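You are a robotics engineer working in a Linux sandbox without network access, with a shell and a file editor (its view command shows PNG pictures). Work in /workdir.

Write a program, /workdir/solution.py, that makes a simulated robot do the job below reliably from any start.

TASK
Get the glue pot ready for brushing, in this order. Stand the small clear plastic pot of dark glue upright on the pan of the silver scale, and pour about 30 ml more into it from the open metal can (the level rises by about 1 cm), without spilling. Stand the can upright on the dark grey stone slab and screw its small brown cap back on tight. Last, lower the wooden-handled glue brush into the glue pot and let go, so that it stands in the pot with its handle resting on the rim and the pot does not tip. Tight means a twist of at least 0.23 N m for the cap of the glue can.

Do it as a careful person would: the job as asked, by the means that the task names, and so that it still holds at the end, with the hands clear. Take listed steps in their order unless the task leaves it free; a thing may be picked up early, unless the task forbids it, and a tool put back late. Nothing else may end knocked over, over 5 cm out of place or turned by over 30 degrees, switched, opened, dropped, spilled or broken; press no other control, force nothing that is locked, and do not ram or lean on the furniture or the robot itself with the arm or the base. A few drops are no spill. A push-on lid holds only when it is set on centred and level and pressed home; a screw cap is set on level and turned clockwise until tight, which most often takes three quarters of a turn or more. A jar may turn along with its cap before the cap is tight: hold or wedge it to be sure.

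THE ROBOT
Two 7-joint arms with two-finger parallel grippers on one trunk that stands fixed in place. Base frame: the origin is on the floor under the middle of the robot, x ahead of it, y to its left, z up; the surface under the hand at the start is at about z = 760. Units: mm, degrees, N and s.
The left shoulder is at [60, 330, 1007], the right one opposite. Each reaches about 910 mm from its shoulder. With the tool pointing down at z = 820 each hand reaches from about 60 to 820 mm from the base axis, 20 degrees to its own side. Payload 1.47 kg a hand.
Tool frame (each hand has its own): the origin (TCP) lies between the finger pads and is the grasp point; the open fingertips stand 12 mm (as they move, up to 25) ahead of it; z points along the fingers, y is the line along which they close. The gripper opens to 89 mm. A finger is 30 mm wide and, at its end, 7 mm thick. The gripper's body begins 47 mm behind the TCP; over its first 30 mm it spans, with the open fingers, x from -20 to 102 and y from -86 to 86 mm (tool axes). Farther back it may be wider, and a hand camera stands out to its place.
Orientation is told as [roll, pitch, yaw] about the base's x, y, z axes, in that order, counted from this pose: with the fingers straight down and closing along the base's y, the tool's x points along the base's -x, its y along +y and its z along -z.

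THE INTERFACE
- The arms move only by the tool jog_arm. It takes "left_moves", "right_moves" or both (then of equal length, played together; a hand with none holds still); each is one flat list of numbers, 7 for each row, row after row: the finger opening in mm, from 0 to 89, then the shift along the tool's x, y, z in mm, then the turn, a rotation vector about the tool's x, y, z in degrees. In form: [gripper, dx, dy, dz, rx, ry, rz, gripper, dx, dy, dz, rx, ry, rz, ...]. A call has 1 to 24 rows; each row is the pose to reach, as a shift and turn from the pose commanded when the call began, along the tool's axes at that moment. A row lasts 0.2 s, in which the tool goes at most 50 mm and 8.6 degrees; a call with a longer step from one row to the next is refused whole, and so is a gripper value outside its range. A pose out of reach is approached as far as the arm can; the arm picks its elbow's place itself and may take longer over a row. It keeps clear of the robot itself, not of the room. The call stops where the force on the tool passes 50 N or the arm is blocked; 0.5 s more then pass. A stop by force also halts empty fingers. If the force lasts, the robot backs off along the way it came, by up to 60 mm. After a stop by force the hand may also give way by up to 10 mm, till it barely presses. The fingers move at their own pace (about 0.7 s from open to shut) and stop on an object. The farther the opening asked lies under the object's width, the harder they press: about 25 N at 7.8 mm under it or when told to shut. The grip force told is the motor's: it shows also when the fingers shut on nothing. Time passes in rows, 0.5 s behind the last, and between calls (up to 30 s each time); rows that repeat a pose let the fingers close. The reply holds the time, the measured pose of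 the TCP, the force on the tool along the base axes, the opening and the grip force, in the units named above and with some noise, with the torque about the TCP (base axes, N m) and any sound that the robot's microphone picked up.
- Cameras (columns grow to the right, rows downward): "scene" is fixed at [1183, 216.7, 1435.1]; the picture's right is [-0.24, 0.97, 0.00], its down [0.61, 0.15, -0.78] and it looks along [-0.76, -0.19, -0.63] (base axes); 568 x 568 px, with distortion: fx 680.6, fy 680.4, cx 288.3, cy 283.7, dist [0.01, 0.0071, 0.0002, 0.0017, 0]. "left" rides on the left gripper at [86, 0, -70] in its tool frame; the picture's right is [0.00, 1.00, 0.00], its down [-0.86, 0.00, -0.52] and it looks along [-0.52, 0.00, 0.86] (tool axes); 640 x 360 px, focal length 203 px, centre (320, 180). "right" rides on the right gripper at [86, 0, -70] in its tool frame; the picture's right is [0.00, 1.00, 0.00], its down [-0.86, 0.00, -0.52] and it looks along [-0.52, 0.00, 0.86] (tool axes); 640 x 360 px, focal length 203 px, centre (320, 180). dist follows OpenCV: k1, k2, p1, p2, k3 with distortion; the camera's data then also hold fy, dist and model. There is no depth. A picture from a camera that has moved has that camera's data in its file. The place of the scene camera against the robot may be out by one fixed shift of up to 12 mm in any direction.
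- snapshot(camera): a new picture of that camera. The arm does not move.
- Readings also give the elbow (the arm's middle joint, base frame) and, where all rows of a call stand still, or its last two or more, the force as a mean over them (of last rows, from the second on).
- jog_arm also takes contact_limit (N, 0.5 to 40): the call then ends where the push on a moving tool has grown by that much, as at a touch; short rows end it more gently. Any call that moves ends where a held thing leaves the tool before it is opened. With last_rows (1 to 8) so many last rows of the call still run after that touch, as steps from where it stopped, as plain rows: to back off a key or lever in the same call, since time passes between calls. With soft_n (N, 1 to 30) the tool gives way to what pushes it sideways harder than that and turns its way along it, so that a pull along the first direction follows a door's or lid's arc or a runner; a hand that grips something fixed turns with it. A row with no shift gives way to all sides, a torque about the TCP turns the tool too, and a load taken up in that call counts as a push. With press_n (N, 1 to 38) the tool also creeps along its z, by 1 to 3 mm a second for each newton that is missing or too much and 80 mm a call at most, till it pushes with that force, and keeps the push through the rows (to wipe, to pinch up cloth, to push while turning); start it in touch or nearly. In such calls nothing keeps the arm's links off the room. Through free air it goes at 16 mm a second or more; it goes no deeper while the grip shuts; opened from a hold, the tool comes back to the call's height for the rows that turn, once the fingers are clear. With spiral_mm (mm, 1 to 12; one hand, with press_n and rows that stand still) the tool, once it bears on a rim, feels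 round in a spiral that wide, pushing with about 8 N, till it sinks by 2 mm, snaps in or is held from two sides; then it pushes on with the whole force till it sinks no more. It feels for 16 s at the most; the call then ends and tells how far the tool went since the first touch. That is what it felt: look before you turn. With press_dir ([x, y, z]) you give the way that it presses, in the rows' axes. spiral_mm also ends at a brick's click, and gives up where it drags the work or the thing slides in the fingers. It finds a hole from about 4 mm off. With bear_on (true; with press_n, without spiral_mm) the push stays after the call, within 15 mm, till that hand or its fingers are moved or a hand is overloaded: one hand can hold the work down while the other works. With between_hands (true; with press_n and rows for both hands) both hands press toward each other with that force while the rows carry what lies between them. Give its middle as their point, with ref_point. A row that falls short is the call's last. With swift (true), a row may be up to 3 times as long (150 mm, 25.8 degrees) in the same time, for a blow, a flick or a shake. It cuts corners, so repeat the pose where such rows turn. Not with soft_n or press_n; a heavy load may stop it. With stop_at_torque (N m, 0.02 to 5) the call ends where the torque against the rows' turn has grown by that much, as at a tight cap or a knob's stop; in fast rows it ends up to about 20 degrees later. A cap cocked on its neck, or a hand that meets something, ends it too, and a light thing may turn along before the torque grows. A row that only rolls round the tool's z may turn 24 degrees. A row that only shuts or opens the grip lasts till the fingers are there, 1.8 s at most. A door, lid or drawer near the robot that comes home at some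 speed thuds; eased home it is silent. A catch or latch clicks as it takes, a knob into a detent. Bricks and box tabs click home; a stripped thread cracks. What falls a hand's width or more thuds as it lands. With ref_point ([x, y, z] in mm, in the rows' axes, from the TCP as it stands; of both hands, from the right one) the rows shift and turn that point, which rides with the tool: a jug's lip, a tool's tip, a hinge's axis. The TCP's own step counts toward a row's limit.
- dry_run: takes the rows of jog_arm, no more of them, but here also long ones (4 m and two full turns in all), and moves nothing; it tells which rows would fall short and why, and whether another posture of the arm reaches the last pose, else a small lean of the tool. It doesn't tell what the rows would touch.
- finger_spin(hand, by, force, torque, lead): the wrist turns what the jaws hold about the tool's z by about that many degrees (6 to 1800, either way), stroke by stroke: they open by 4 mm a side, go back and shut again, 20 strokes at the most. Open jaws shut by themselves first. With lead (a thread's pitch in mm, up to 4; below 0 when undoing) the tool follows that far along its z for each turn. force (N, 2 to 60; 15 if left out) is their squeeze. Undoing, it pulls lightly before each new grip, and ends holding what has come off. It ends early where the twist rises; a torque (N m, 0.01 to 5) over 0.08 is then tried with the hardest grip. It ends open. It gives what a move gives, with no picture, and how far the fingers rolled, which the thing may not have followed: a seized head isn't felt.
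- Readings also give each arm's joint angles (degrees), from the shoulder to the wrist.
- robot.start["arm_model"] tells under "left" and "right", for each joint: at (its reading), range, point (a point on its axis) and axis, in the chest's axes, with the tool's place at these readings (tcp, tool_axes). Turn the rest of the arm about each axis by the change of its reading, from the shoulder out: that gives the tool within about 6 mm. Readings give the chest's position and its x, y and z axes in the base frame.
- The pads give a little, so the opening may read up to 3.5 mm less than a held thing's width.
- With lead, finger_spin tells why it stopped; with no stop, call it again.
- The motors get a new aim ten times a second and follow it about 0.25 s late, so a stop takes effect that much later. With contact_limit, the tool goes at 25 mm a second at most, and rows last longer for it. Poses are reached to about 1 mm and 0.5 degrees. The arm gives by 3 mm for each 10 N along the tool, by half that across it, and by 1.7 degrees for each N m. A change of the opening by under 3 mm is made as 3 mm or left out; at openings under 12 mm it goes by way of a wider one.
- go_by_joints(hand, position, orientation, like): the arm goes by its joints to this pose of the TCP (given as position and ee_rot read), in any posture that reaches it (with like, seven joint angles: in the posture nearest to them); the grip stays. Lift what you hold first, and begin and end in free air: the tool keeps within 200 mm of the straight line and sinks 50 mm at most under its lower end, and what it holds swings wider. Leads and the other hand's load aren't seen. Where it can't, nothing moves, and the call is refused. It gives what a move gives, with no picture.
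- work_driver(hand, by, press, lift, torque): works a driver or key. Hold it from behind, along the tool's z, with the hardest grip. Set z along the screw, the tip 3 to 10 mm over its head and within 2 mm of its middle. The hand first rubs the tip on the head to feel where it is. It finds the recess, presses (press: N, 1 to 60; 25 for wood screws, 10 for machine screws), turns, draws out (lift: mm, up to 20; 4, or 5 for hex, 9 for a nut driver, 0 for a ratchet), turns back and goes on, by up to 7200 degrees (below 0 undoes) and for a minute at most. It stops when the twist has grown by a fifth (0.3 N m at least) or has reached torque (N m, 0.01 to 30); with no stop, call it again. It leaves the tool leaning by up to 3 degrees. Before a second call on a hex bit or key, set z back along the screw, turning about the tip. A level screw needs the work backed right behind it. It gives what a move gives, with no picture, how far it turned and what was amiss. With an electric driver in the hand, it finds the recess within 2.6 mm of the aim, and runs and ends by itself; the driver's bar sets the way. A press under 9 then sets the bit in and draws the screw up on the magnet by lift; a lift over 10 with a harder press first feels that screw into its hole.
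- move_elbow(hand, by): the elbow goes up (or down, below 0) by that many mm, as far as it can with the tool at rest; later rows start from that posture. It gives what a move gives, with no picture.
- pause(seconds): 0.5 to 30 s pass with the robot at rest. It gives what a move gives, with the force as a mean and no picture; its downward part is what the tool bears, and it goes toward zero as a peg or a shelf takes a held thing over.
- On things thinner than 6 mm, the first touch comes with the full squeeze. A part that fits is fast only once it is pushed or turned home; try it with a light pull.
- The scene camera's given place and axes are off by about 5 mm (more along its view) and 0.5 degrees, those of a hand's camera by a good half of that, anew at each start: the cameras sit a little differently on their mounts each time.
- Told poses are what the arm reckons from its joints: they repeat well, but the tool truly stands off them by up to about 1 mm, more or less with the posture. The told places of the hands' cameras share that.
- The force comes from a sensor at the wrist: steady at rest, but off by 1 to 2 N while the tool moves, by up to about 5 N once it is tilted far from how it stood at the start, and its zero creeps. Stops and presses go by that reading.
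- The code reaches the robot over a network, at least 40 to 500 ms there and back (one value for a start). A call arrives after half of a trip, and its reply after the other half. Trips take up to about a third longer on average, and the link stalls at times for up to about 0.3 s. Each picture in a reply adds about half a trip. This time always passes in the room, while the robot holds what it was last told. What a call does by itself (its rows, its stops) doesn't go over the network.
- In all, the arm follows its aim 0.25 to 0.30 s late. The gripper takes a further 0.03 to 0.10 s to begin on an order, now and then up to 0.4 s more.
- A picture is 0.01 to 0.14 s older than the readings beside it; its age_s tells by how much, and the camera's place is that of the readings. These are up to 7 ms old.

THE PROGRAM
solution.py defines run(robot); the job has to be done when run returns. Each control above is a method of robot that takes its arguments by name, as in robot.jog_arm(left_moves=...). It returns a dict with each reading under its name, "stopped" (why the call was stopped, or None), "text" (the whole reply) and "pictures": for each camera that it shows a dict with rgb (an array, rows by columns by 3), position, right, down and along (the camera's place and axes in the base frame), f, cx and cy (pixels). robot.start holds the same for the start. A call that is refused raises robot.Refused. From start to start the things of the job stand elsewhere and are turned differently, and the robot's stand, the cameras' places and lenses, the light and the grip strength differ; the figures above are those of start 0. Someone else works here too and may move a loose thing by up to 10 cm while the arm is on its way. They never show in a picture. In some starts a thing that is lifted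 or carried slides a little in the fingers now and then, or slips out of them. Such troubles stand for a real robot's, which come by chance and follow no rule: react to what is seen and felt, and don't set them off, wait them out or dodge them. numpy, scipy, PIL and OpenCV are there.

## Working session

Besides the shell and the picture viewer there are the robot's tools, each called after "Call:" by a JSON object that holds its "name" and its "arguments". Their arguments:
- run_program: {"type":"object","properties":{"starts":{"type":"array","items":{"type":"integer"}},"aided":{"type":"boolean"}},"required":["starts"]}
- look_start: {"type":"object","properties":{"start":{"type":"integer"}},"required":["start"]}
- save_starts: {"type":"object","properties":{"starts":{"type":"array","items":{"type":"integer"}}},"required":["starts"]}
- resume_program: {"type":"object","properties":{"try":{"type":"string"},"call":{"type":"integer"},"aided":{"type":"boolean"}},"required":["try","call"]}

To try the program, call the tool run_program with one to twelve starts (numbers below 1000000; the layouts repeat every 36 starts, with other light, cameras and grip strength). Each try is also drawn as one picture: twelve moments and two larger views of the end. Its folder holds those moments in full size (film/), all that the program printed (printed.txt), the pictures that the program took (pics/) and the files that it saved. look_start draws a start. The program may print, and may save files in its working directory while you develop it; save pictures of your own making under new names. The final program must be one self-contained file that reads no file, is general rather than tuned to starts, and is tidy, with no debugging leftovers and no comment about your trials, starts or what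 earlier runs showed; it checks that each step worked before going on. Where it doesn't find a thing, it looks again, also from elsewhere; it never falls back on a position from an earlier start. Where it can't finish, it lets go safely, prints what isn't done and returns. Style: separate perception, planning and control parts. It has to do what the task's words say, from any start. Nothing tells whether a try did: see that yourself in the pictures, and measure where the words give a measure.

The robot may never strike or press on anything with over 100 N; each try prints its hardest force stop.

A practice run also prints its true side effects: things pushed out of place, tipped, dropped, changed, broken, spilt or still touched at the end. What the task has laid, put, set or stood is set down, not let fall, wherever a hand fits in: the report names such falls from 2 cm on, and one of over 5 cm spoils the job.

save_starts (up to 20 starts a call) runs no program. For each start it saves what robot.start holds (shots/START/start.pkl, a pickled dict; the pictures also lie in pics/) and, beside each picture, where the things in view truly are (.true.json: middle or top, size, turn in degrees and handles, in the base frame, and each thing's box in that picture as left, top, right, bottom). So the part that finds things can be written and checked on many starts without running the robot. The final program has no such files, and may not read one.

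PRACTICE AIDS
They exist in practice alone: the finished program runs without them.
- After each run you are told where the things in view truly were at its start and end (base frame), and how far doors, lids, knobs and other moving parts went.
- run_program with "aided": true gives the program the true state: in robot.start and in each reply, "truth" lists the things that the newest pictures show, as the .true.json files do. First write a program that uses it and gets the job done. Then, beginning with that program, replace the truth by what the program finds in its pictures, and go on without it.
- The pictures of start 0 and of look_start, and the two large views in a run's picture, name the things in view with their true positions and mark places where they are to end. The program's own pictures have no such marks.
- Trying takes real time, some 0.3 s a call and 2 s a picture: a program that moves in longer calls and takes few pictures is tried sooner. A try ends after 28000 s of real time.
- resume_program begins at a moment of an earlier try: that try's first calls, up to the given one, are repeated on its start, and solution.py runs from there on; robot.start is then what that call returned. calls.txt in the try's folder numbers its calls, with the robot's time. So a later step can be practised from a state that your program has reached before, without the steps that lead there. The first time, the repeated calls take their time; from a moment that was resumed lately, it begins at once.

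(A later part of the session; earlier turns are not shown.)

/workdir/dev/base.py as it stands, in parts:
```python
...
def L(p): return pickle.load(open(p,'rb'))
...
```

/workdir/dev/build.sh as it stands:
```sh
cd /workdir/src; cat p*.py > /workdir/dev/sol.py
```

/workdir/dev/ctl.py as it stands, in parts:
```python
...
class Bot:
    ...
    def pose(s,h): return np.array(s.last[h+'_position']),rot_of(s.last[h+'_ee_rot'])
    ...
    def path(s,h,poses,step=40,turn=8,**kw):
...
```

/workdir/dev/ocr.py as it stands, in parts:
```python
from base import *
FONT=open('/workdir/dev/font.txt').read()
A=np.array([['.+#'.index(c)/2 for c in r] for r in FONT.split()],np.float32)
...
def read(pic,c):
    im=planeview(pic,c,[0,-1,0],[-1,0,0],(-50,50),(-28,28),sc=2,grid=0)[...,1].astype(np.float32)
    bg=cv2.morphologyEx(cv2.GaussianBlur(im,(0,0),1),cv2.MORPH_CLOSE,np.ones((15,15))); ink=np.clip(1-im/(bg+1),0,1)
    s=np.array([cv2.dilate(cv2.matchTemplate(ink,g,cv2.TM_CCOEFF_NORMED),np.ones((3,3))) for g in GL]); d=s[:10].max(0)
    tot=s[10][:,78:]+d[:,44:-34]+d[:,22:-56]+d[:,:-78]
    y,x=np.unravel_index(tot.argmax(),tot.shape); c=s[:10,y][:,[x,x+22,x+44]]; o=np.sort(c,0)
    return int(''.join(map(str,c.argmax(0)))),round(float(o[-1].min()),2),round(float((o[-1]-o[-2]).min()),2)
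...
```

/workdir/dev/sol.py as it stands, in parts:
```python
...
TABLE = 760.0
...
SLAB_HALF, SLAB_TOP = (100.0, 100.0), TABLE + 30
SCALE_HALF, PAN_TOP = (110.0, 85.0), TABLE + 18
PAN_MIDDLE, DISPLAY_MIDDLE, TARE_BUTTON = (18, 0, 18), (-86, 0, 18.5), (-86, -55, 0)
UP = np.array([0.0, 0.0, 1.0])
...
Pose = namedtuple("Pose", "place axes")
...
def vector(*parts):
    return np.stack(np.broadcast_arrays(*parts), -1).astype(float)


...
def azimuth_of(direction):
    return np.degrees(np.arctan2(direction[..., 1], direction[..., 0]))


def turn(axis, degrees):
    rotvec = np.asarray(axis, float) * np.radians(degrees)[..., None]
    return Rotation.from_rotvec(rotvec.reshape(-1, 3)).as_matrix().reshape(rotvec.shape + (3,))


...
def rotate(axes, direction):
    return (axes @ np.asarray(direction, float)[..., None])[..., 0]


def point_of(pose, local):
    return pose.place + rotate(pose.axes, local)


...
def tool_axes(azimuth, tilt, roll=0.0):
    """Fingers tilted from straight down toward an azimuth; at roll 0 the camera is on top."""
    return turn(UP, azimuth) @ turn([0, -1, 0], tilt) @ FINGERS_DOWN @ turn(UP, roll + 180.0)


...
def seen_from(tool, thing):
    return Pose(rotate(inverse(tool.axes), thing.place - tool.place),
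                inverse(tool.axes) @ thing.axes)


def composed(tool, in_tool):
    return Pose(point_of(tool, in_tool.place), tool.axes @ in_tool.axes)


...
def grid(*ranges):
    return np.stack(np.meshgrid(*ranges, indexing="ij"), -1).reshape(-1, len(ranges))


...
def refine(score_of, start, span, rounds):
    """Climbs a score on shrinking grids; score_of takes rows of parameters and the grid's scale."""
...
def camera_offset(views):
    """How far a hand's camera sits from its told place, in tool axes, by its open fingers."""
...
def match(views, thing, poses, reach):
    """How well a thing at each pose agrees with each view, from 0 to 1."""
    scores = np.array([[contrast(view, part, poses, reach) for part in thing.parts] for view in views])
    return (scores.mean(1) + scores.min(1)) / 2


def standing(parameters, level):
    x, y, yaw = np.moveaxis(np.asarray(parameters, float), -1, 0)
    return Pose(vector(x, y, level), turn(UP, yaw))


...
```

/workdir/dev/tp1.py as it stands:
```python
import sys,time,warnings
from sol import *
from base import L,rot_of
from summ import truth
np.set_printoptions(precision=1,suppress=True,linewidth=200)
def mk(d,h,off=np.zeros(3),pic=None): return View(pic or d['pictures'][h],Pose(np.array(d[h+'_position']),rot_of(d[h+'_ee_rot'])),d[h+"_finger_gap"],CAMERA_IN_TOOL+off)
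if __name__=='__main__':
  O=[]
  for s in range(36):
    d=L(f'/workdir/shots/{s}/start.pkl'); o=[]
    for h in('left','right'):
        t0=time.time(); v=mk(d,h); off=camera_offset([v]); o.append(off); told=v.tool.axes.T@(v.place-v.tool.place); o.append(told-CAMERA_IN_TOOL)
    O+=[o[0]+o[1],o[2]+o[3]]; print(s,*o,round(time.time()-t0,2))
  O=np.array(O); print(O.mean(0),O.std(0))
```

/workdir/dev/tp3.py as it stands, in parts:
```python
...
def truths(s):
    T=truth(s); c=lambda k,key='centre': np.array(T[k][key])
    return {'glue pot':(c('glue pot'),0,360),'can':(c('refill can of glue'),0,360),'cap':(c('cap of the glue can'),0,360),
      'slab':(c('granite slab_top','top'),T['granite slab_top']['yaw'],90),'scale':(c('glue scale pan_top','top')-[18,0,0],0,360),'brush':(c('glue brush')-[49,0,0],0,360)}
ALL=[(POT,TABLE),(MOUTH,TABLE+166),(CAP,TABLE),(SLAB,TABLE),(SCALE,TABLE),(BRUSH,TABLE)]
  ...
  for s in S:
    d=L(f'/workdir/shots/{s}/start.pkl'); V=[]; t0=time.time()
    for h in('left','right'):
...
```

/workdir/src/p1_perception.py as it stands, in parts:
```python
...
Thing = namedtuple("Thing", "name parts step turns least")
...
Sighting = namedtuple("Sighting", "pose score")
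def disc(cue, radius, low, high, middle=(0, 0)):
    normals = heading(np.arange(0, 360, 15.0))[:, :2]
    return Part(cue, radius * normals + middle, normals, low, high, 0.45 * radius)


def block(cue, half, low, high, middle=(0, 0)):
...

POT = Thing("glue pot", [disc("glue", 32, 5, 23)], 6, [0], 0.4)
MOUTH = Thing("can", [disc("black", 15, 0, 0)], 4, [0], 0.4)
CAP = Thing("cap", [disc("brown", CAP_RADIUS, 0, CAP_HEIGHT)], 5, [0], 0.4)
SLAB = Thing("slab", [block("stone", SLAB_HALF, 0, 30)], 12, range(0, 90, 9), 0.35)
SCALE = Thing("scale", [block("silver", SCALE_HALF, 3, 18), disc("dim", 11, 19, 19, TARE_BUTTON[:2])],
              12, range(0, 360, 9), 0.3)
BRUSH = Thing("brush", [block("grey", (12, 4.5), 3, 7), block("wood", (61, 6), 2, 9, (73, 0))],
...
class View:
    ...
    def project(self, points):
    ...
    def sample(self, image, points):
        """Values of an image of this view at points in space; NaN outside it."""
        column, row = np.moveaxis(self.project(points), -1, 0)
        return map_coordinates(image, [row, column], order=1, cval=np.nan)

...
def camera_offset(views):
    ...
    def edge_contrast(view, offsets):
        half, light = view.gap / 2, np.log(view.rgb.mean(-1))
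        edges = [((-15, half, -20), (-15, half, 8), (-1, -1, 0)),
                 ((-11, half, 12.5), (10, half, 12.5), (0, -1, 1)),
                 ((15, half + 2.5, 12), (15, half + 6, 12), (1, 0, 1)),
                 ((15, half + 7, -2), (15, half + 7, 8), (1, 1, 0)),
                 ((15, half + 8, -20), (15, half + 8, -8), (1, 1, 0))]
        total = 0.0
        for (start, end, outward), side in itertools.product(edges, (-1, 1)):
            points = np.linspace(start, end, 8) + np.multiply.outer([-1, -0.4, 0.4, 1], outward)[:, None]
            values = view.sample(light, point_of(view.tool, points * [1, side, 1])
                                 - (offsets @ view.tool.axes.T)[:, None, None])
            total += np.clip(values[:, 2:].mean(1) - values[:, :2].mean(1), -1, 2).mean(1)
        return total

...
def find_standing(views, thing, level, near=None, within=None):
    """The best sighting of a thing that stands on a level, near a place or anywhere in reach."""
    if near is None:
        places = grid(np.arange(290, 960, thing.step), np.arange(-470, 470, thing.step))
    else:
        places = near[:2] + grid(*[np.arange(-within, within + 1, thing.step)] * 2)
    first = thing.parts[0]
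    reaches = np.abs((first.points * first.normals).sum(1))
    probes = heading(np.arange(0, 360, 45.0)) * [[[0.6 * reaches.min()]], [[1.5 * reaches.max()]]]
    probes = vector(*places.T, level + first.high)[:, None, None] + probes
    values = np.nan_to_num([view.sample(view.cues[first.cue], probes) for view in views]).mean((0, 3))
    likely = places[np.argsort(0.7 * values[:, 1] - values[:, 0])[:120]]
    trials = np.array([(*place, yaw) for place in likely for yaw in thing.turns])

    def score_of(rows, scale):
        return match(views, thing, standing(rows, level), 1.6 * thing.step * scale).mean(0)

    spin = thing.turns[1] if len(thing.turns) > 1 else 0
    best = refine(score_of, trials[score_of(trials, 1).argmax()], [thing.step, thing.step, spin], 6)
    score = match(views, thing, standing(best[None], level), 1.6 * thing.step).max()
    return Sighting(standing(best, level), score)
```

View /workdir/view/g.png

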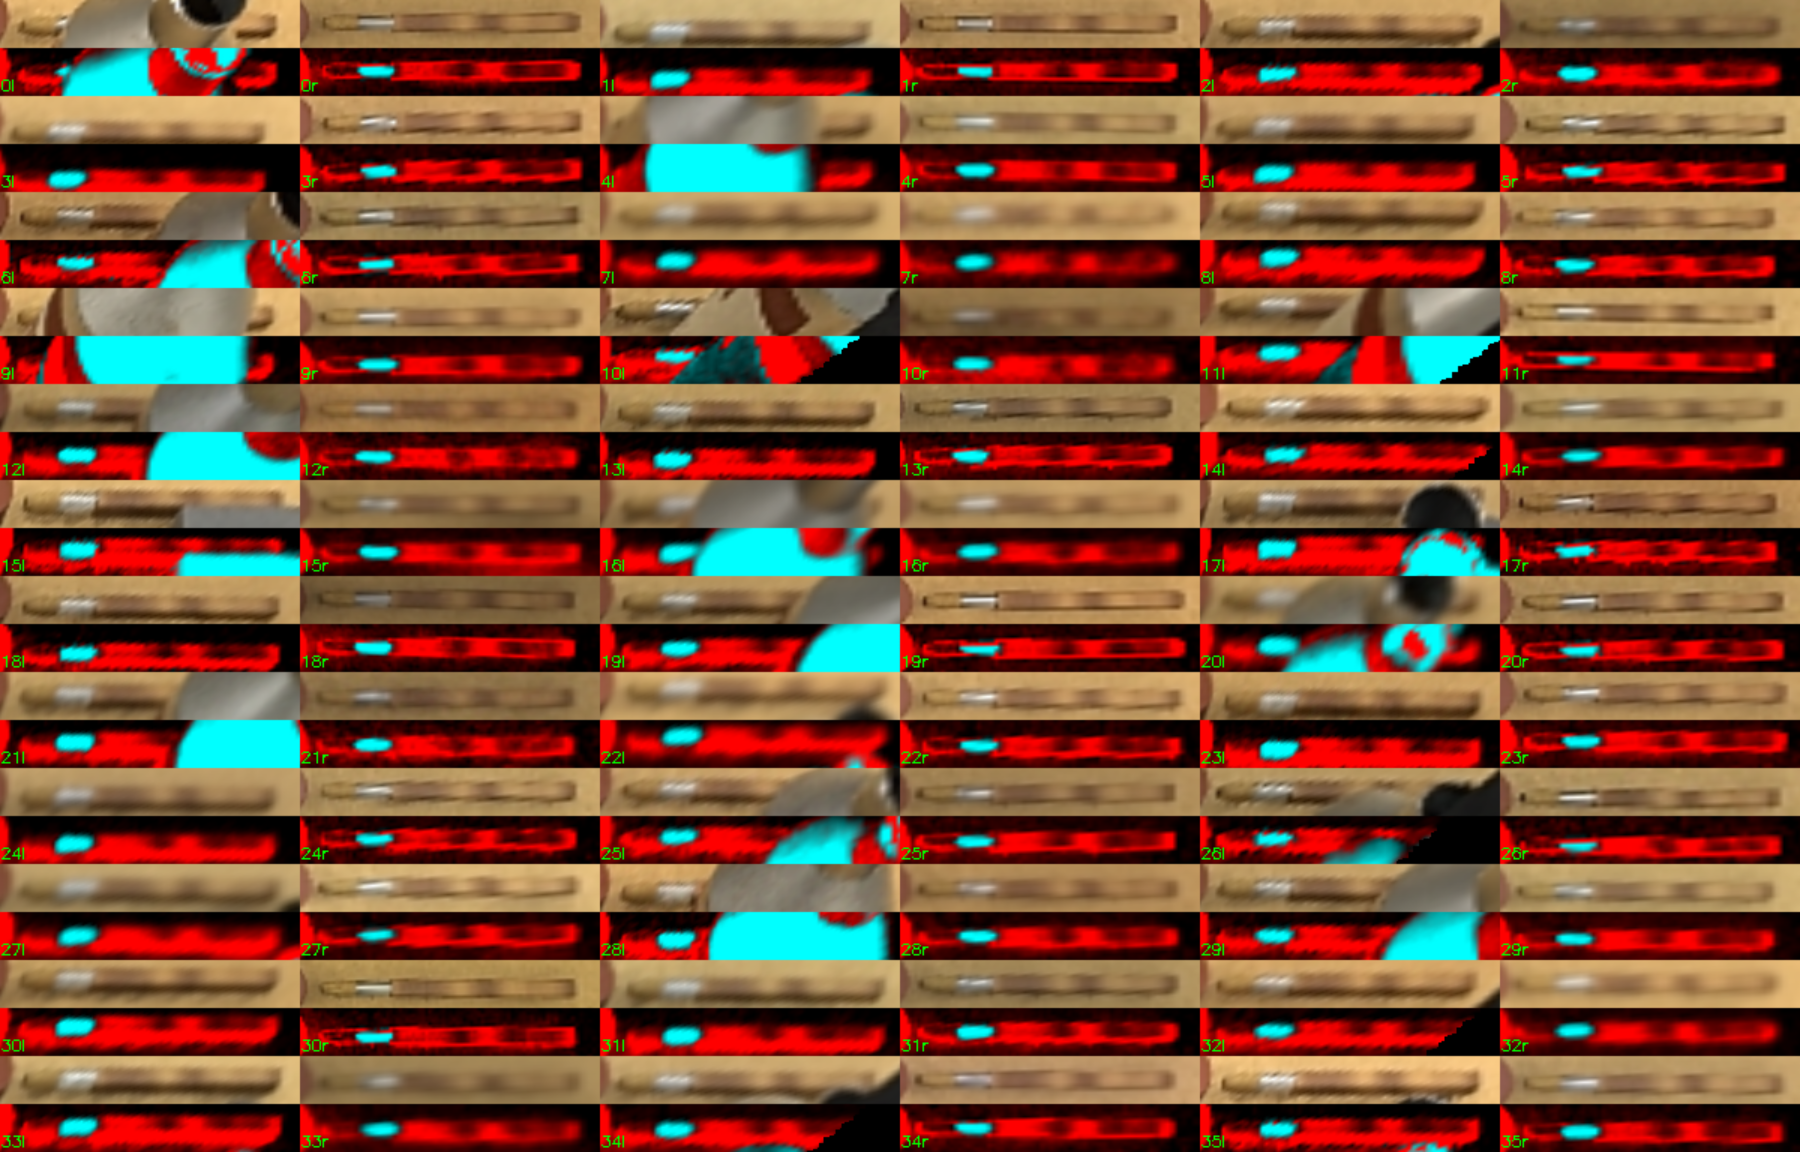

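```bash
cd /workdir/src; python - <<'EOF'
s=open('p1_perception.py').read()
s=s.replace('''[block("stone", SLAB_HALF, 0, 30)]''','''[block("stone", SLAB_HALF, 28, 30)]''')
s=s.replace('''SCALE = Thing("scale", [block("silver", SCALE_HALF, 3, 18), disc("dim", 11, 19, 19, TARE_BUTTON[:2])],
              12, range(0, 360, 9), 0.3)''','''SCALE = Thing("scale", [block("silver", SCALE_HALF, 15, 18)], 12, range(0, 180, 9), 0.35)
BUTTON = Thing("tare button", [disc("dim", 11, 19, 19)], 3, [0], 0.15)''')
s=s.replace('''    values = np.nan_to_num([view.sample(view.cues[first.cue], probes) for view in views]).mean((0, 3))
    likely = places[np.argsort(0.7 * values[:, 1] - values[:, 0])[:120]]
''','''    values = np.sort(np.nan_to_num([view.sample(view.cues[first.cue], probes) for view in views]))
    promise = values[:, :, 0].mean(-1) - (values[:, :, 1].mean(-1) + values[:, :, 1, -2]) / 2
    likely = places[np.argsort(-np.maximum(promise, 0).sum(0))[:120]]
''')
open('p1_perception.py','w').write(s)
EOF
sh ../dev/build.sh; cd ../dev; sed -i "s/-\[18,0,0\],0,360)/-[18,0,0],0,180)/" tp3.py; python tp3.py lr
```

```text
 0   pot  -0.7, -1.8 0.55| can  -0.2, -1.9 0.95| cap   0.1, -0.4 0.87| slab  -3.8, -2.0,   0 0.94| cale   0.5, -2.7,  -1 0.98| rush  -0.7, -0.7,   0 0.57| 2.4
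 1   pot  -2.2, -2.7 0.59|*can 248.5,-42.2 0.57| cap  -1.2,  0.7 0.92| slab  -9.8,  0.9,   0 0.81| cale  -3.1, -1.4,  -0 0.98| rush  -2.2,  1.8,   2 0.38| 1.6
 2   pot  -1.3, -0.7 0.60| can   0.4,  2.0 0.78| cap   0.8,  1.7 0.96| slab  -5.5,  0.0,   0 0.91| cale   0.9, -0.5,   0 1.00| rush   0.5,  1.2,   1 0.58| 1.5
 3   pot   3.1,  1.2 0.64| can   0.3,  1.5 0.85| cap  -2.3,  6.4 0.79| slab -11.4, -6.0,   1 0.77| cale  -6.1,  1.8,  -0 0.96| rush  -5.4,  5.8,   3 0.49| 1.5
 4   pot  -3.7, -1.6 0.59| can  -1.2,  1.2 0.81| cap  -0.9,  1.5 0.96| slab -10.3,  0.7,   1 0.98| cale  -3.6, -1.5,   0 0.99| rush  -3.6,  0.7,   1 0.56| 1.5
 5   pot   0.2,  0.7 0.59| can   1.0,  1.8 0.85| cap   2.1,  3.2 0.93| slab  -2.6,  1.1,   1 0.80| cale   2.9,  2.0,  -0 0.99| rush   0.1,  3.0,   1 0.53| 1.6
 6   pot   0.3, -0.9 0.64| can   0.0,  0.2 0.88| cap   0.2,  1.3 0.87| slab  -5.4, -2.2,   0 0.98| cale   2.7, -1.7,  -0 0.99| rush  -1.4, -0.0,   0 0.52| 1.5
 7   pot  -2.0, -2.7 0.53| can  -1.9, -1.0 0.70| cap  -0.4, -0.7 0.89| slab  -7.3, -3.0,  -1 0.97| cale   0.6, -5.4,  -0 1.00| rush  -0.2, -1.6,   1 0.55| 1.6
 8   pot  -2.9, -3.6 0.61|*can 221.4,-48.6 0.51| cap  -0.8, -0.7 0.90| slab  -7.9, -1.6,  -0 0.86| cale  -2.3, -3.3,  -0 0.99| rush   0.1, -2.1,   2 0.49| 1.6
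 9   pot  -1.2,  0.5 0.57| can  -1.9,  2.2 0.75| cap  -0.3,  3.5 0.95| slab  -5.4,  0.2,   0 0.89| cale   0.8,  2.7,  -0 0.99| rush   1.0,  2.9,   1 0.53| 1.5
10   pot  -2.3, -1.8 0.69| can  -2.0,  1.2 0.71| cap  -2.4,  1.1 0.88| slab -10.1, -1.5,  -2 0.84| cale  -0.8, -0.5,  -0 0.98|*rush -241.3,-265.5,  84 0.31| 1.5
11   pot  -2.9, -3.9 0.65| can  -3.6, -0.7 0.77| cap  -0.6, -1.3 0.89| slab  -7.1, -1.6,  -0 0.94| cale  -0.5, -4.3,  -0 0.99| rush  -0.8, -1.8,   2 0.49| 1.8
12   pot  -3.1, -0.5 0.56| can  -1.1,  1.2 0.68| cap   0.6,  0.6 0.97|*slab -13.1, -0.1,   4 0.73| cale  -2.5, -1.8,   0 1.00| rush  -0.7,  0.3,   0 0.58| 1.7
13   pot  -2.4, -2.4 0.60| can  -0.6, -1.2 0.86| cap  -2.4,  1.1 0.85|*slab -16.9, -2.2,   0 0.88| cale  -1.1, -1.7,  -0 0.99| rush  -3.6,  1.3,   1 0.57| 1.8
14   pot  -0.0, -1.7 0.57| can   0.8,  0.9 0.82| cap   2.9,  0.1 0.95| slab  -2.0,  1.2,  -1 0.82| cale   2.1, -1.6,   1 0.98| rush   4.5, -0.7,   1 0.60| 1.9
15   pot  -1.4, -1.6 0.59| can   0.5,  0.5 0.79| cap   1.2, -0.1 0.99| slab  -3.8,  2.0,   1 0.97| cale  -0.4, -1.7,   0 0.99| rush  -0.4, -0.4,   1 0.50| 1.5
16   pot  -4.2, -1.8 0.55| can  -0.5,  0.5 0.70| cap   1.3,  0.3 0.90| slab  -6.2,  2.1,   0 0.87| cale  -2.4, -0.9,   0 0.98| rush   0.8, -0.1,   0 0.51| 1.6
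17   pot  -0.8, -2.4 0.59| can  -2.0, -1.7 0.74| cap   0.1, -0.3 0.98| slab  -2.3, -1.0,  -1 0.77| cale   2.6, -2.3,  -0 0.99| rush  -0.5, -1.3,   1 0.53| 1.7
18   pot  -3.7, -8.0 0.58| can  -3.3, -4.1 0.85| cap  -0.3, -0.8 0.98| slab  -8.5, -7.6,  -1 0.80| cale  -3.4,  0.7,   0 1.00| rush   0.6,  1.9,   3 0.58| 1.6
19   pot   0.2, -0.5 0.60| can   1.3,  1.7 0.76| cap   1.5,  1.0 0.94| slab  -1.1,  0.7,  -1 0.86| cale   2.8, -0.4,   0 1.00| rush   2.6,  0.7,  -0 0.57| 1.5
20   pot   0.6, -0.0 0.61| can   1.3, -0.1 0.86| cap   1.2,  0.9 0.91| slab  -6.0,  0.9,   1 0.98| cale  -2.1, -0.4,   0 0.97| rush   2.2,  0.3,   1 0.53| 1.6
21   pot  -4.7, -2.0 0.53| can  -2.6,  1.6 0.73| cap  -1.3,  0.6 0.94| slab  -8.9,  0.8,   0 0.98| cale  -4.4, -3.1,  -0 0.99| rush  -1.8, -0.0,   1 0.55| 1.5
22   pot  -0.2, -1.8 0.59| can  -0.9, -0.0 0.85| cap   2.2,  0.2 0.91| slab  -1.5,  0.7,  -1 0.99| cale   1.5, -1.9,   0 0.99| rush   1.9, -1.6,   2 0.49| 1.5
23   pot  -1.6,  0.2 0.57| can  -0.1,  1.6 0.74| cap   2.4, -0.2 0.93| slab  -1.5,  6.0,   1 0.77| cale   0.3,  0.2,   0 0.99| rush   1.3,  1.8,   3 0.54| 1.5
24   pot  -3.4, -0.7 0.55| can  -2.6,  0.7 0.73| cap  -0.1,  0.5 0.80| slab -11.8, -1.1,   0 0.84| cale  -1.0, -1.1,  -0 0.99| rush  -2.3,  0.8,   1 0.44| 1.6
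25   pot  -1.5, -1.6 0.67| can  -1.8,  1.1 0.75| cap  -1.0,  0.4 0.91| slab  -8.2, -0.3,   1 0.96| cale  -0.4, -2.4,  -0 0.99| rush  -2.0, -0.3,   1 0.53| 1.6
26   pot  -2.4,  1.6 0.65| can  -0.4,  2.3 0.82| cap  -0.8,  2.1 0.88| slab  -7.0,  1.9,   0 0.91| cale  -0.8,  0.6,  -1 0.97| rush  -0.7,  2.1,   0 0.39| 1.5
27   pot  -1.2, -2.7 0.63| can   0.1,  0.2 0.72| cap   0.4,  0.3 0.92| slab  -7.2,  0.0,   0 0.78| cale   0.7, -2.1,  -0 0.96| rush  -0.2, -0.0,   1 0.48| 1.8
28   pot  -1.9, -0.4 0.58| can  -1.4,  2.1 0.80| cap   0.3,  1.9 0.90| slab  -5.4,  1.0,  -0 0.96| cale   1.1, -1.6,   0 1.00| rush  -0.4,  1.3,  -0 0.53| 1.8
29   pot  -3.0,  0.5 0.62| can  -2.2,  1.7 0.71| cap  -1.5,  1.1 0.95| slab  -9.3, -0.1,  -0 0.97| cale  -1.6, -1.0,  -0 1.00| rush  -3.9,  1.2,   1 0.50| 1.5
30   pot  -1.6, -0.9 0.60| can  -0.5,  0.7 0.93| cap  -0.6,  1.4 0.89| slab  -7.9, -3.4,   0 0.93| cale  -0.5, -2.2,  -0 0.97| rush  -2.1,  0.2,   2 0.41| 1.5
31   pot  -1.4, -2.3 0.56| can  -1.4,  0.2 0.79| cap   0.6,  0.7 0.94| slab  -3.3,  2.2,  -0 0.91| cale  -0.0, -0.4,   1 0.99| rush   2.6,  1.3,   2 0.54| 1.7
32   pot  -2.4, -1.6 0.62|*can 322.9,117.5 0.42| cap  -1.8,  0.4 0.92| slab  -7.0, -1.2,  -0 0.89| cale  -0.3, -0.3,  -0 1.00| rush  -1.2, -0.7,   1 0.56| 1.8
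33   pot  -1.2, -1.7 0.59| can  -0.5,  0.9 0.89| cap   1.3,  0.8 0.96| slab  -6.0,  0.9,  -1 0.92| cale  -0.3, -1.1,   0 0.99| rush   0.6,  0.3,   1 0.58| 1.6
34   pot  -4.2, -2.3 0.57|*can 144.6,-137.9 0.60| cap  -2.2,  0.2 0.96| slab -10.7, -0.5,   1 0.92| cale  -3.9, -3.1,   0 0.98| rush  -0.1,  0.7,   1 0.57| 1.4
35   pot   0.3, -0.4 0.58| can   0.7,  0.6 0.84| cap   1.4,  2.1 0.95| slab  -2.2,  1.4,   1 0.92| cale   1.8,  0.9,   0 0.99| rush   1.1,  1.5,   1 0.57| 1.7
```

```bash
cd /workdir/dev; cat > tp6.py <<'EOF'
from tp3 import *
import sol
# pixel residuals of well-seen things against a common camera offset / rotation
rows=[];tiles=[]
for s in range(36):
    d=L(f'/workdir/shots/{s}/start.pkl'); T=truths(s)
    for h in('left','right'):
        off=camera_offset([mk(d,h)]); v=mk(d,h,off)
        for th,lv in ALL[:5]:
            c,yaw,per=T[th.name]
            f=lambda rows,sc: match([v],th,standing(rows,lv),1.6*th.step*sc).mean(0)
            b=refine(f,[c[0],c[1],yaw],[th.step,th.step,3*(len(th.turns)>1)],6); sc=f(b[None],1)[0]
            z=lv+th.parts[0].high
            rows.append((s,h=='right',ALL.index((th,lv)),sc,*(b[:2]-c[:2]),*(np.r_[c[:2],z]-v.place),*off))
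        if s<6 and h=='left':
            c,yaw,_=T['slab']; R=turn(UP,yaw); X=vector(*np.meshgrid(np.arange(-150,150,1.),np.arange(-150,150,1.)),0)@R.T+c
            im=np.stack([np.nan_to_num(v.sample(v.rgb[...,k],X)) for k in(2,1,0)],-1).clip(0,255).astype(np.uint8).copy(); g=np.repeat((np.nan_to_num(v.sample(v.cues['stone'],X))*255).astype(np.uint8)[...,None],3,2)
            for a in(im,g): cv2.rectangle(a,(50,50),(250,250),(0,255,0),1)
            tiles.append(np.vstack([im,g]))
np.save('/tmp/res.npy',np.array(rows,float)); cv2.imwrite('/workdir/view/g.png',np.hstack(tiles))
r=np.array(rows,float); np.set_printoptions(precision=2)
for k,(th,_) in enumerate(ALL[:5]):
  for h in(0,1):
    m=r[(r[:,2]==k)&(r[:,1]==h)&(r[:,3]>[.45,.6,.75,.7,.8][k])]; print(th.name,h,len(m),'err',m[:,4:6].mean(0),m[:,4:6].std(0),'ray',(m[:,6:8]/-m[:,8:9]).mean(0),'off',m[:,9:].mean(0))
EOF
python tp6.py
```

```text
glue pot 0 35 err [-2.31  0.41] [1.55 1.33] ray [ 0.45 -0.12] off [-0.54  0.27  2.13]
glue pot 1 36 err [-0.92 -3.32] [2.04 2.49] ray [0.44 0.69] off [-0.2   0.47  2.24]
can 0 27 err [-0.79  2.61] [1.46 1.86] ray [ 0.89 -0.87] off [-0.41 -0.02  2.09]
can 1 31 err [-1.35 -0.74] [1.97 1.6 ] ray [0.87 0.4 ] off [-0.07  0.48  1.95]
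cap 0 36 err [0.14 1.41] [2.07 2.59] ray [ 0.45 -0.92] off [-0.49  0.22  2.14]
cap 1 35 err [0.01 0.64] [1.59 1.4 ] ray [ 0.43 -0.14] off [-0.23  0.47  2.27]
slab 0 36 err [-6.86  0.92] [4.61 2.23] ray [ 1.2  -0.44] off [-0.49  0.22  2.14]
slab 1 31 err [-6.82 -1.23] [4.31 3.  ] ray [1.16 0.34] off [-0.29  0.47  2.52]
scale 0 36 err [-0.88 -0.95] [2.28 1.58] ray [0.87 0.19] off [-0.49  0.22  2.14]
scale 1 36 err [ 0.05 -2.35] [2.94 3.49] ray [0.86 0.99] off [-0.2   0.47  2.24]
```

View /workdir/view/g.png

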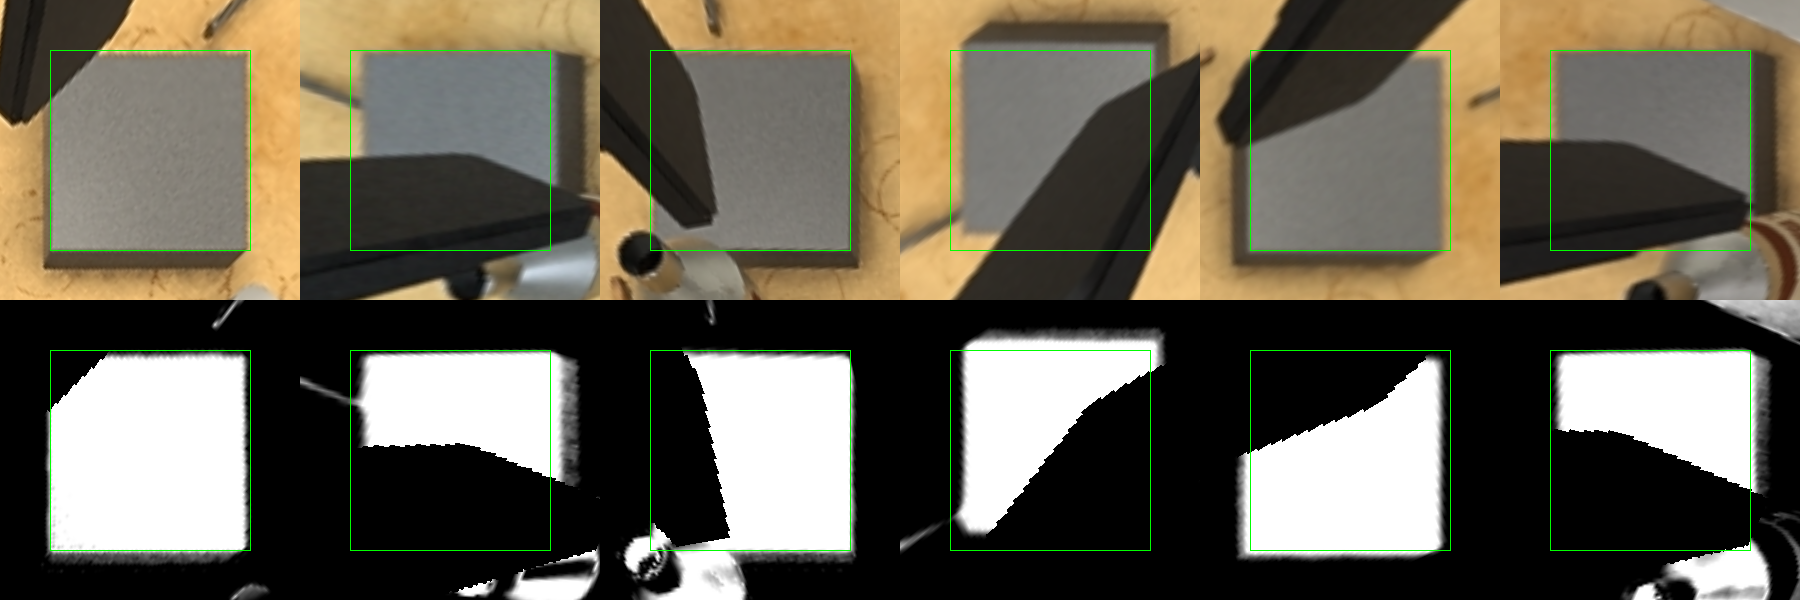

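```bash
cd /workdir/src; python - <<'EOF'
s=open('p1_perception.py').read()
s=s.replace('''[block("stone", SLAB_HALF, 28, 30)]''','''[block("stone", (99, 99), 22, 27)]''').replace('disc("glue", 32, 5, 23)','disc("glue", 32, 1, 21)')
s=s.replace('''        edges = [((-15, half, -20), (-15, half, 8), (-1, -1, 0)),
                 ((-11, half, 12.5), (10, half, 12.5), (0, -1, 1)),
                 ((15, half + 2.5, 12), (15, half + 6, 12), (1, 0, 1)),
                 ((15, half + 7, -2), (15, half + 7, 8), (1, 1, 0)),
                 ((15, half + 8, -20), (15, half + 8, -8), (1, 1, 0))]''','''        edges = [((-15, half, -21), (-15, half, 7), (-1, -1, 0)),
                 ((-11, half, 11.5), (10, half, 11.5), (0, -1, 1)),
                 ((15, half + 2.5, 11), (15, half + 6, 11), (1, 0, 1)),
                 ((15, half + 7, -3), (15, half + 7, 7), (1, 1, 0)),
                 ((15, half + 8, -21), (15, half + 8, -9), (1, 1, 0))]''')
s=s.replace('''    return Sighting(standing(best, level), score)
''','''    return Sighting(standing(best, level), score)


def facing_display(views, scale):
    """Of a scale's two possible poses, the one that has the tare button in its place."""
    poses = [scale, Pose(scale.place, scale.axes @ turn(UP, 180))]
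    scores = [find_standing(views, BUTTON, TABLE, point_of(pose, TARE_BUTTON), 9).score for pose in poses]
    return poses[int(np.argmax(scores))]


def find_held(views, thing, tool, grasped, slides, sinks, pivots):
    """Where a thing sits in the tool after moving between the pads: along x, along z, about y."""
    def in_tool(rows):
        pivot = turn([0, 1, 0], rows[..., 3])
        return Pose(rotate(pivot, grasped.place + rows[..., :3]), pivot @ grasped.axes)

    def score_of(rows, scale):
        return match(views, thing, composed(tool, in_tool(rows)), 1.6 * thing.step * scale).mean(0)

    trials = grid(slides, [0.0], sinks, pivots)
    spin = pivots[1] - pivots[0] if len(pivots) > 1 else 0
    best = refine(score_of, trials[score_of(trials, 1).argmax()], [4, 2, 4, spin], 6)
    return Sighting(in_tool(best), score_of(best[None], 1)[0])
''')
font=open('/workdir/dev/font.txt').read().split()
s+='FONT = """\n'+'\n'.join(' '.join(r[i:i+11] for i in range(0,66,11)) for r in font[:14])+'\n\n'+'\n'.join(' '.join(r[i:i+11] for i in range(66,121,11)) for r in font)+'\n"""\n'
s+='''

def glyph_images():
    """The display's signs 0 to 9 and g, at two pixels a millimetre."""
    images = []
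    for rows in FONT.strip().split("\\n\\n"):
        for glyph in zip(*(row.split() for row in rows.splitlines())):
            ink = np.float32([[".+#".index(mark) / 2 for mark in row] for row in glyph])
            ink = np.pad(ink, ((1, 19 - len(ink)), (0, 0)))
            images.append(cv2.GaussianBlur(cv2.resize(ink, None, fx=2, fy=2), (0, 0), 0.7))
    return images


def read_display(view, scale):
    """The grams that the scale shows, or None where they can't be read."""
    across, down = np.meshgrid(np.arange(-52, 52, 0.5), np.arange(-30, 30, 0.5))
    points = point_of(scale, DISPLAY_MIDDLE + vector(-down, -across, 0))
    image = np.nan_to_num(view.sample(view.rgb[..., 1], points))
    paper = cv2.morphologyEx(cv2.GaussianBlur(image, (0, 0), 1), cv2.MORPH_CLOSE, np.ones((15, 15)))
    ink = np.clip(1 - image / (paper + 1), 0, 1).astype(np.float32)
    fits = np.array([cv2.dilate(cv2.matchTemplate(ink, glyph, cv2.TM_CCOEFF_NORMED), np.ones((3, 3)))
                     for glyph in glyph_images()])
    digit, unit = fits[:10].max(0), fits[10]
    total = unit[:, 78:] + digit[:, 44:-34] + digit[:, 22:-56]
    row, column = np.unravel_index(total.argmax(), total.shape)
    cells = fits[:10, row][:, [column, column + 22, column + 44]]
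    inked = [ink[row + 2:row + 30, left + 2:left + 20].mean() for left in (column, column + 44)]
    if inked[0] < 0.25 * inked[1]:
        cells = cells[:, 1:]
    if cells.max(0).min() < 0.7:
        return None
    return int("".join(str(figure) for figure in cells.argmax(0)))


'''
open('p1_perception.py','w').write(s)
EOF
sh ../dev/build.sh; cd ../dev; cat glyphs.py | head -20; cat > tp7.py <<'EOF'
from tp3 import *
import glob,os
def load(f,h,off):
    d=L(f'/workdir/runs/{f}.pkl'); return mk(d['last'],h,off,pic=d['pic']),d['truth']
def calib(s,h):
    d=L(f'/workdir/shots/{s}/start.pkl'); return camera_offset([mk(d,h)])
if __name__=='__main__':
  o0=calib(0,'left'); o1=calib(1,'left')
  for f,th,lv,k in [('pot1',POT,760,'glue pot'),('pot7',POT,778,'glue pot'),('pot9',POT,778,'glue pot'),('can1',MOUTH,926,'refill can of glue'),('can2',MOUTH,926,'refill can of glue'),('can3',MOUTH,926,'refill can of glue'),('slab3',MOUTH,956,'refill can of glue'),('on0',MOUTH,956,'refill can of glue'),('on0',POT,778,'glue pot'),('cap0',CAP,760,'cap of the glue can'),('cap1',CAP,760,'cap of the glue can'),('cap2',CAP,760,'cap of the glue can')]:
    for run,o in(('010_start0',o0),('007_start1',o1)):
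        if not os.path.exists(f'/workdir/runs/{run}/{f}.pkl'): continue
        v,T=load(f'{run}/{f}','left',o); c=np.array(T[k]['centre']); r=find_standing([v],th,lv,c+[20,-30,0],110); print(run,f,th.name,(r.pose.place-c)[:2],round(r.score,2))
  for run,o in(('010_start0',o0),('007_start1',o1),('008_start0',o0)):
    for f in 'can5 can6 pour0 pour45 pour60 pourA pourB slab1'.split():
        if not os.path.exists(f'/workdir/runs/{run}/{f}.pkl'): continue
        v,T=load(f'{run}/{f}','left',o); g=Pose(np.array([-4,0,80.]),tool_axes(0,75)); nom=seen_from(g,Pose(UP*166,np.eye(3))); t0=time.time()
        r=find_held([v],MOUTH,v.tool,nom,np.arange(-64,9,4.),np.arange(-12,25,3.),np.arange(-24,25,4.)); w=composed(v.tool,r.pose); t=T['refill can of glue']
        print(run,f,'moved',r.pose.place-nom.place,'centre err',point_of(w,[0,0,-83])-t['centre'],'tilt %.1f'%np.degrees(np.arccos(w.axes[2,2])),t.get('tilt'),round(r.score,2),round(time.time()-t0,1))
  for f in 'cap3 cap4 on0 on1'.split():
        v,T=load(f'010_start0/{f}','left',o0); nom=seen_from(Pose(np.array([-4.5,0,30.5]),tool_axes(0,42)),Pose(UP*0,np.eye(3)))
        r=find_held([v],CAP,v.tool,nom,np.arange(-12,13,3.),np.arange(-12,13,3.),[0]); w=composed(v.tool,r.pose)
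        print(f,'moved',r.pose.place-nom.place,'err',point_of(w,[0,0,7.5])-T['cap of the glue can']['centre'],round(r.score,2))
  for run,s in(('008_start0',0),('007_start1',1),('009_start0',0)):
    o=calib(s,'right'); out=[]
    for i in range(27):
        if not os.path.exists(f'/workdir/runs/{run}/r_{i}.pkl'): continue
        v,T=load(f'{run}/r_{i}','right',o); sc=standing([*truths(s)['scale'][0][:2],0],TABLE); out.append(read_display(v,sc))
    r=find_standing([v],SCALE,TABLE,sc.place,110); p=find_standing([v],POT,778,np.array(T['glue pot']['centre']),60)
    print(run,out,r.pose.place-sc.place,r.score,azimuth_of(facing_display([v],r.pose).axes[:,0]),p.pose.place-T['glue pot']['centre'],p.score)
EOF
python tp7.py
```

```text
from base import *
from scipy import ndimage as ni
S=[('007_start0','r30','106'),('007_start0','r_8','111'),('007_start0','r_9','113'),('007_start0','pot6','127'),('007_start1','r_9','106'),('007_start1','pot6','113'),
('008_start0','r_1','115'),('008_start0','r_2','118'),('008_start0','r_3','121'),('008_start0','r_4','124'),('008_start0','r_5','130'),('008_start0','r_6','132'),('008_start0','r_22','133'),('007_start1','r_11','305'),('007_start1','r_12','376'),('007_start1','r_14','425'),('007_start1','r30','2908')]
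def inkof(run,n,k=1):
    d=L(f'/workdir/runs/{run}/{n}.pkl'); pan=np.array([618,270,778.]) if run.endswith('start0') else np.array([668,220,778.])
    im=planeview(d['pic'],pan+[-104,0,.5],[0,-k,0],[-k,0,0],(-45,45),(-22,22),sc=4,grid=0)[...,1].astype(np.float32)
    bg=cv2.morphologyEx(cv2.GaussianBlur(im,(0,0),2),cv2.MORPH_CLOSE,np.ones((29,29))); return np.clip(1-im/bg,0,1)
if __name__=='__main__':
    out=[]
    for run,n,t in S:
        ink=inkof(run,n,.8 if len(t)==4 else 1); m=ink>0.45
        lab,k=ni.label(m); B=[s for i,s in enumerate(ni.find_objects(lab)) if 40<s[0].stop-s[0].start<75 and (lab[s]==i+1).sum()>300]
        B.sort(key=lambda s:s[1].start); print(t,[(s[1].start/4,s[1].stop/4,s[0].start/4,s[0].stop/4) for s in B])
        out.append((255-255*ink).astype(np.uint8))
    out.append(out[0]); cv2.imwrite('../view/h.png',np.vstack([np.hstack(out[i:i+3]) for i in range(0,18,3)]))
010_start0 pot1 glue pot [ 0.9 -0.5] 0.88
007_start1 pot1 glue pot [-0.3  0.6] 0.59
010_start0 pot7 glue pot [ 0.8 -0.4] 0.86
007_start1 pot7 glue pot [-3.8  0.1] 0.5
010_start0 pot9 glue pot [ 0.  -2.3] 0.47
007_start1 pot9 glue pot [-5.3  1.7] 0.33
010_start0 can1 can [ 1.2 -0.8] 0.93
007_start1 can1 can [1.3 0.4] 0.96
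010_start0 can2 can [-3.8 -0.2] 0.84
007_start1 can2 can [-1.7  0.3] 0.69
010_start0 can3 can [-1.8  0. ] 0.79
007_start1 can3 can [-3.  -0.2] 0.71
010_start0 slab3 can [ 0.5 -0.5] 0.94
010_start0 on0 can [ 1.6 -0.9] 0.9
010_start0 on0 glue pot [ 3.2 -0.7] 0.56
010_start0 cap0 cap [ 0.6 -0.9] 0.42
010_start0 cap1 cap [ 0.3 -1.4] 0.79
010_start0 cap2 cap [ 0.5 -1.2] 0.73
010_start0 can5 moved [-0.1  0.   3.6] centre err [ 1.6 -1.2 -1.1] tilt 0.2 0 0.95 0.2
010_start0 can6 moved [-0.1 -0.2  3.3] centre err [ 2.3 -1.1 -0.5] tilt 0.2 0 0.98 0.2
010_start0 slab1 moved [-0.2 -0.3  3.9] centre err [ 2.6 -0.9 -0.7] tilt 0.4 0 0.97 0.2
007_start1 can5 moved [-1.2 -0.1  5.1] centre err [ 4.8 -0.  -2.3] tilt 0.6 0 0.96 0.2
007_start1 can6 moved [-53.3  -0.2   8.5] centre err [ 0.1 -0.2 -2.2] tilt 0.9 0 0.8 0.2
007_start1 pour0 moved [-54.4  -0.2   9.8] centre err [ 6.5  2.3 -2.6] tilt 2.8 0 0.82 0.2
007_start1 pour45 moved [-35.6  -0.5  -2.4] centre err [-7.9 -3.5 -0.9] tilt 47.2 48 0.9 0.2
007_start1 pour60 moved [-35.   -0.3  -2.8] centre err [-6.6 -2.9 -0.8] tilt 60.1 60 0.85 0.2
007_start1 pourA moved [-34.7   0.3  -3.2] centre err [-7.7 -4.4 -0.4] tilt 95.3 95 0.67 0.3
007_start1 pourB moved [-31.3   1.7  -7.5] centre err [-19.5 -15.3  -2.1] tilt 95.3 95 0.74 0.2
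008_start0 pourA moved [-2.8 -0.2  2.6] centre err [-3.1 -0.8  0.6] tilt 94.5 95 0.66 0.2
008_start0 slab1 moved [-9.5  0.1  4.1] centre err [ 2.9 -1.1 -0.9] tilt 2.0 1 0.92 0.2
cap3 moved [-14.   -0.3  10. ] err [ -2.3   2.  -17.5] 0.42
cap4 moved [ 6.8 -0.  -3. ] err [ 0.8 -3.   7. ] 0.43
on0 moved [10.5  0.6 -6.2] err [ 4.5 -1.2 12.3] 0.22
on1 moved [-0.8 -0.   1.5] err [ 0.9 -1.  -1.5] 0.34
008_start0 [113, 115, 118, 121, 124, 130, 132, 132, 132, 132, 132, 132, 132, 132, 132, 132, 132, 132, 132, 132, 132, 132, 133, 133] [-4.6 -0.4  0. ] 0.6455007750412514 0.27451875000000003 [  0.9   0.8 -31. ] 0.19929532210032144
007_start1 [106, 106, 106, 106, 106, 106, 106, 106, 106, 106, 130, 305, 376, 411, 425, 285, 444, 454, 461, 406, 441, 106, 106, 106, 106, 106, 106] [ 109.  -105.7    0. ] 0.3469206144412359 -44.57565687500002 [  1.9  -0.1 -31. ] 0.18450423081715903
009_start0 [113, 114, 116, 121, 121, 126, 126, 134, 138, 143, 153, 163, 163] [-4.6 -0.3  0. ] 0.6726539874898976 -0.03774632812500002 [  4.7  13.  -31. ] 0.12804580728212991
```

```bash
cd /workdir/dev; cat > tp8.py <<'EOF'
from tp7 import *
def cueim(v,c,box,sc):
    x0,y0,x1,y1=box; rgb=v.picture['rgb'][:,:,::-1].copy(); m=v.cues[c]; im=np.repeat((np.nan_to_num(m)*255).astype(np.uint8)[...,None],3,2); im[np.isnan(m)]=rgb[np.isnan(m)]//2+np.uint8([0,0,100])
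    return np.vstack([cv2.resize(a[y0:y1,x0:x1],sc,interpolation=cv2.INTER_CUBIC) for a in(rgb,im)])
def around(v,c,P,r,sc=(240,240)):
    x,y=np.int32(v.project(np.array(P,float))); x=np.clip(x,r,640-r); y=np.clip(y,r,360-r); return cueim(v,c,(x-r,y-r,x+r,y+r),sc)
if __name__=='__main__':
  A=[];B=[]
  for f in ['010_start0/'+n for n in 'cap0 cap1 cap2 cap3 cap4 on0 on1'.split()]+['012_start0/m']:
    v,T=load(f,'left',calib(0,'left')); A.append(around(v,'brown',T['cap of the glue can']['centre'],55))
    x,y=np.int32(v.project(np.array(T['cap of the glue can']['centre'])+[0,0,7])); red,g,b=np.moveaxis(v.rgb,-1,0); tan=(red>1.08*g)&(red<1.7*g)&(g>1.2*b)&(g>60); l=np.log(v.rgb/np.median(v.rgb[tan],0))[y-4:y+5,x-4:x+5].mean((0,1)); print(f,np.round([l[1],l[0]-l[1],l[2]-l[0]],2).tolist())
  for f,h,s in [('010_start0/pot7','left',0),('010_start0/pot9','left',0),('010_start0/on0','left',0),('007_start1/pot1','left',1),('007_start1/pot7','left',1),('007_start1/pot9','left',1),('007_start0/r30','right',0),('014_start14/l4','left',14)]:
    v,T=load(f,h,calib(s,h)); B.append(around(v,'glue',np.array(T['glue pot']['centre'])-[0,0,15],60))
  cv2.imwrite('/workdir/view/g.png',np.vstack([np.hstack(A),np.hstack(B)]))
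EOF
python tp8.py
```

```text
010_start0/cap0 [-0.3199999928474426, 0.11999999731779099, 0.1899999976158142]
010_start0/cap1 [-0.5799999833106995, 0.18000000715255737, 0.10000000149011612]
010_start0/cap2 [-0.7300000190734863, 0.1899999976158142, 0.09000000357627869]
010_start0/cap3 [-0.800000011920929, 0.14000000059604645, 0.17000000178813934]
010_start0/cap4 [-0.6800000071525574, 0.10999999940395355, 0.20000000298023224]
010_start0/on0 [-0.75, 0.10000000149011612, 0.23000000417232513]
010_start0/on1 [-0.7200000286102295, 0.07999999821186066, 0.25]
012_start0/m [-0.7599999904632568, 0.10999999940395355, 0.23000000417232513]
```

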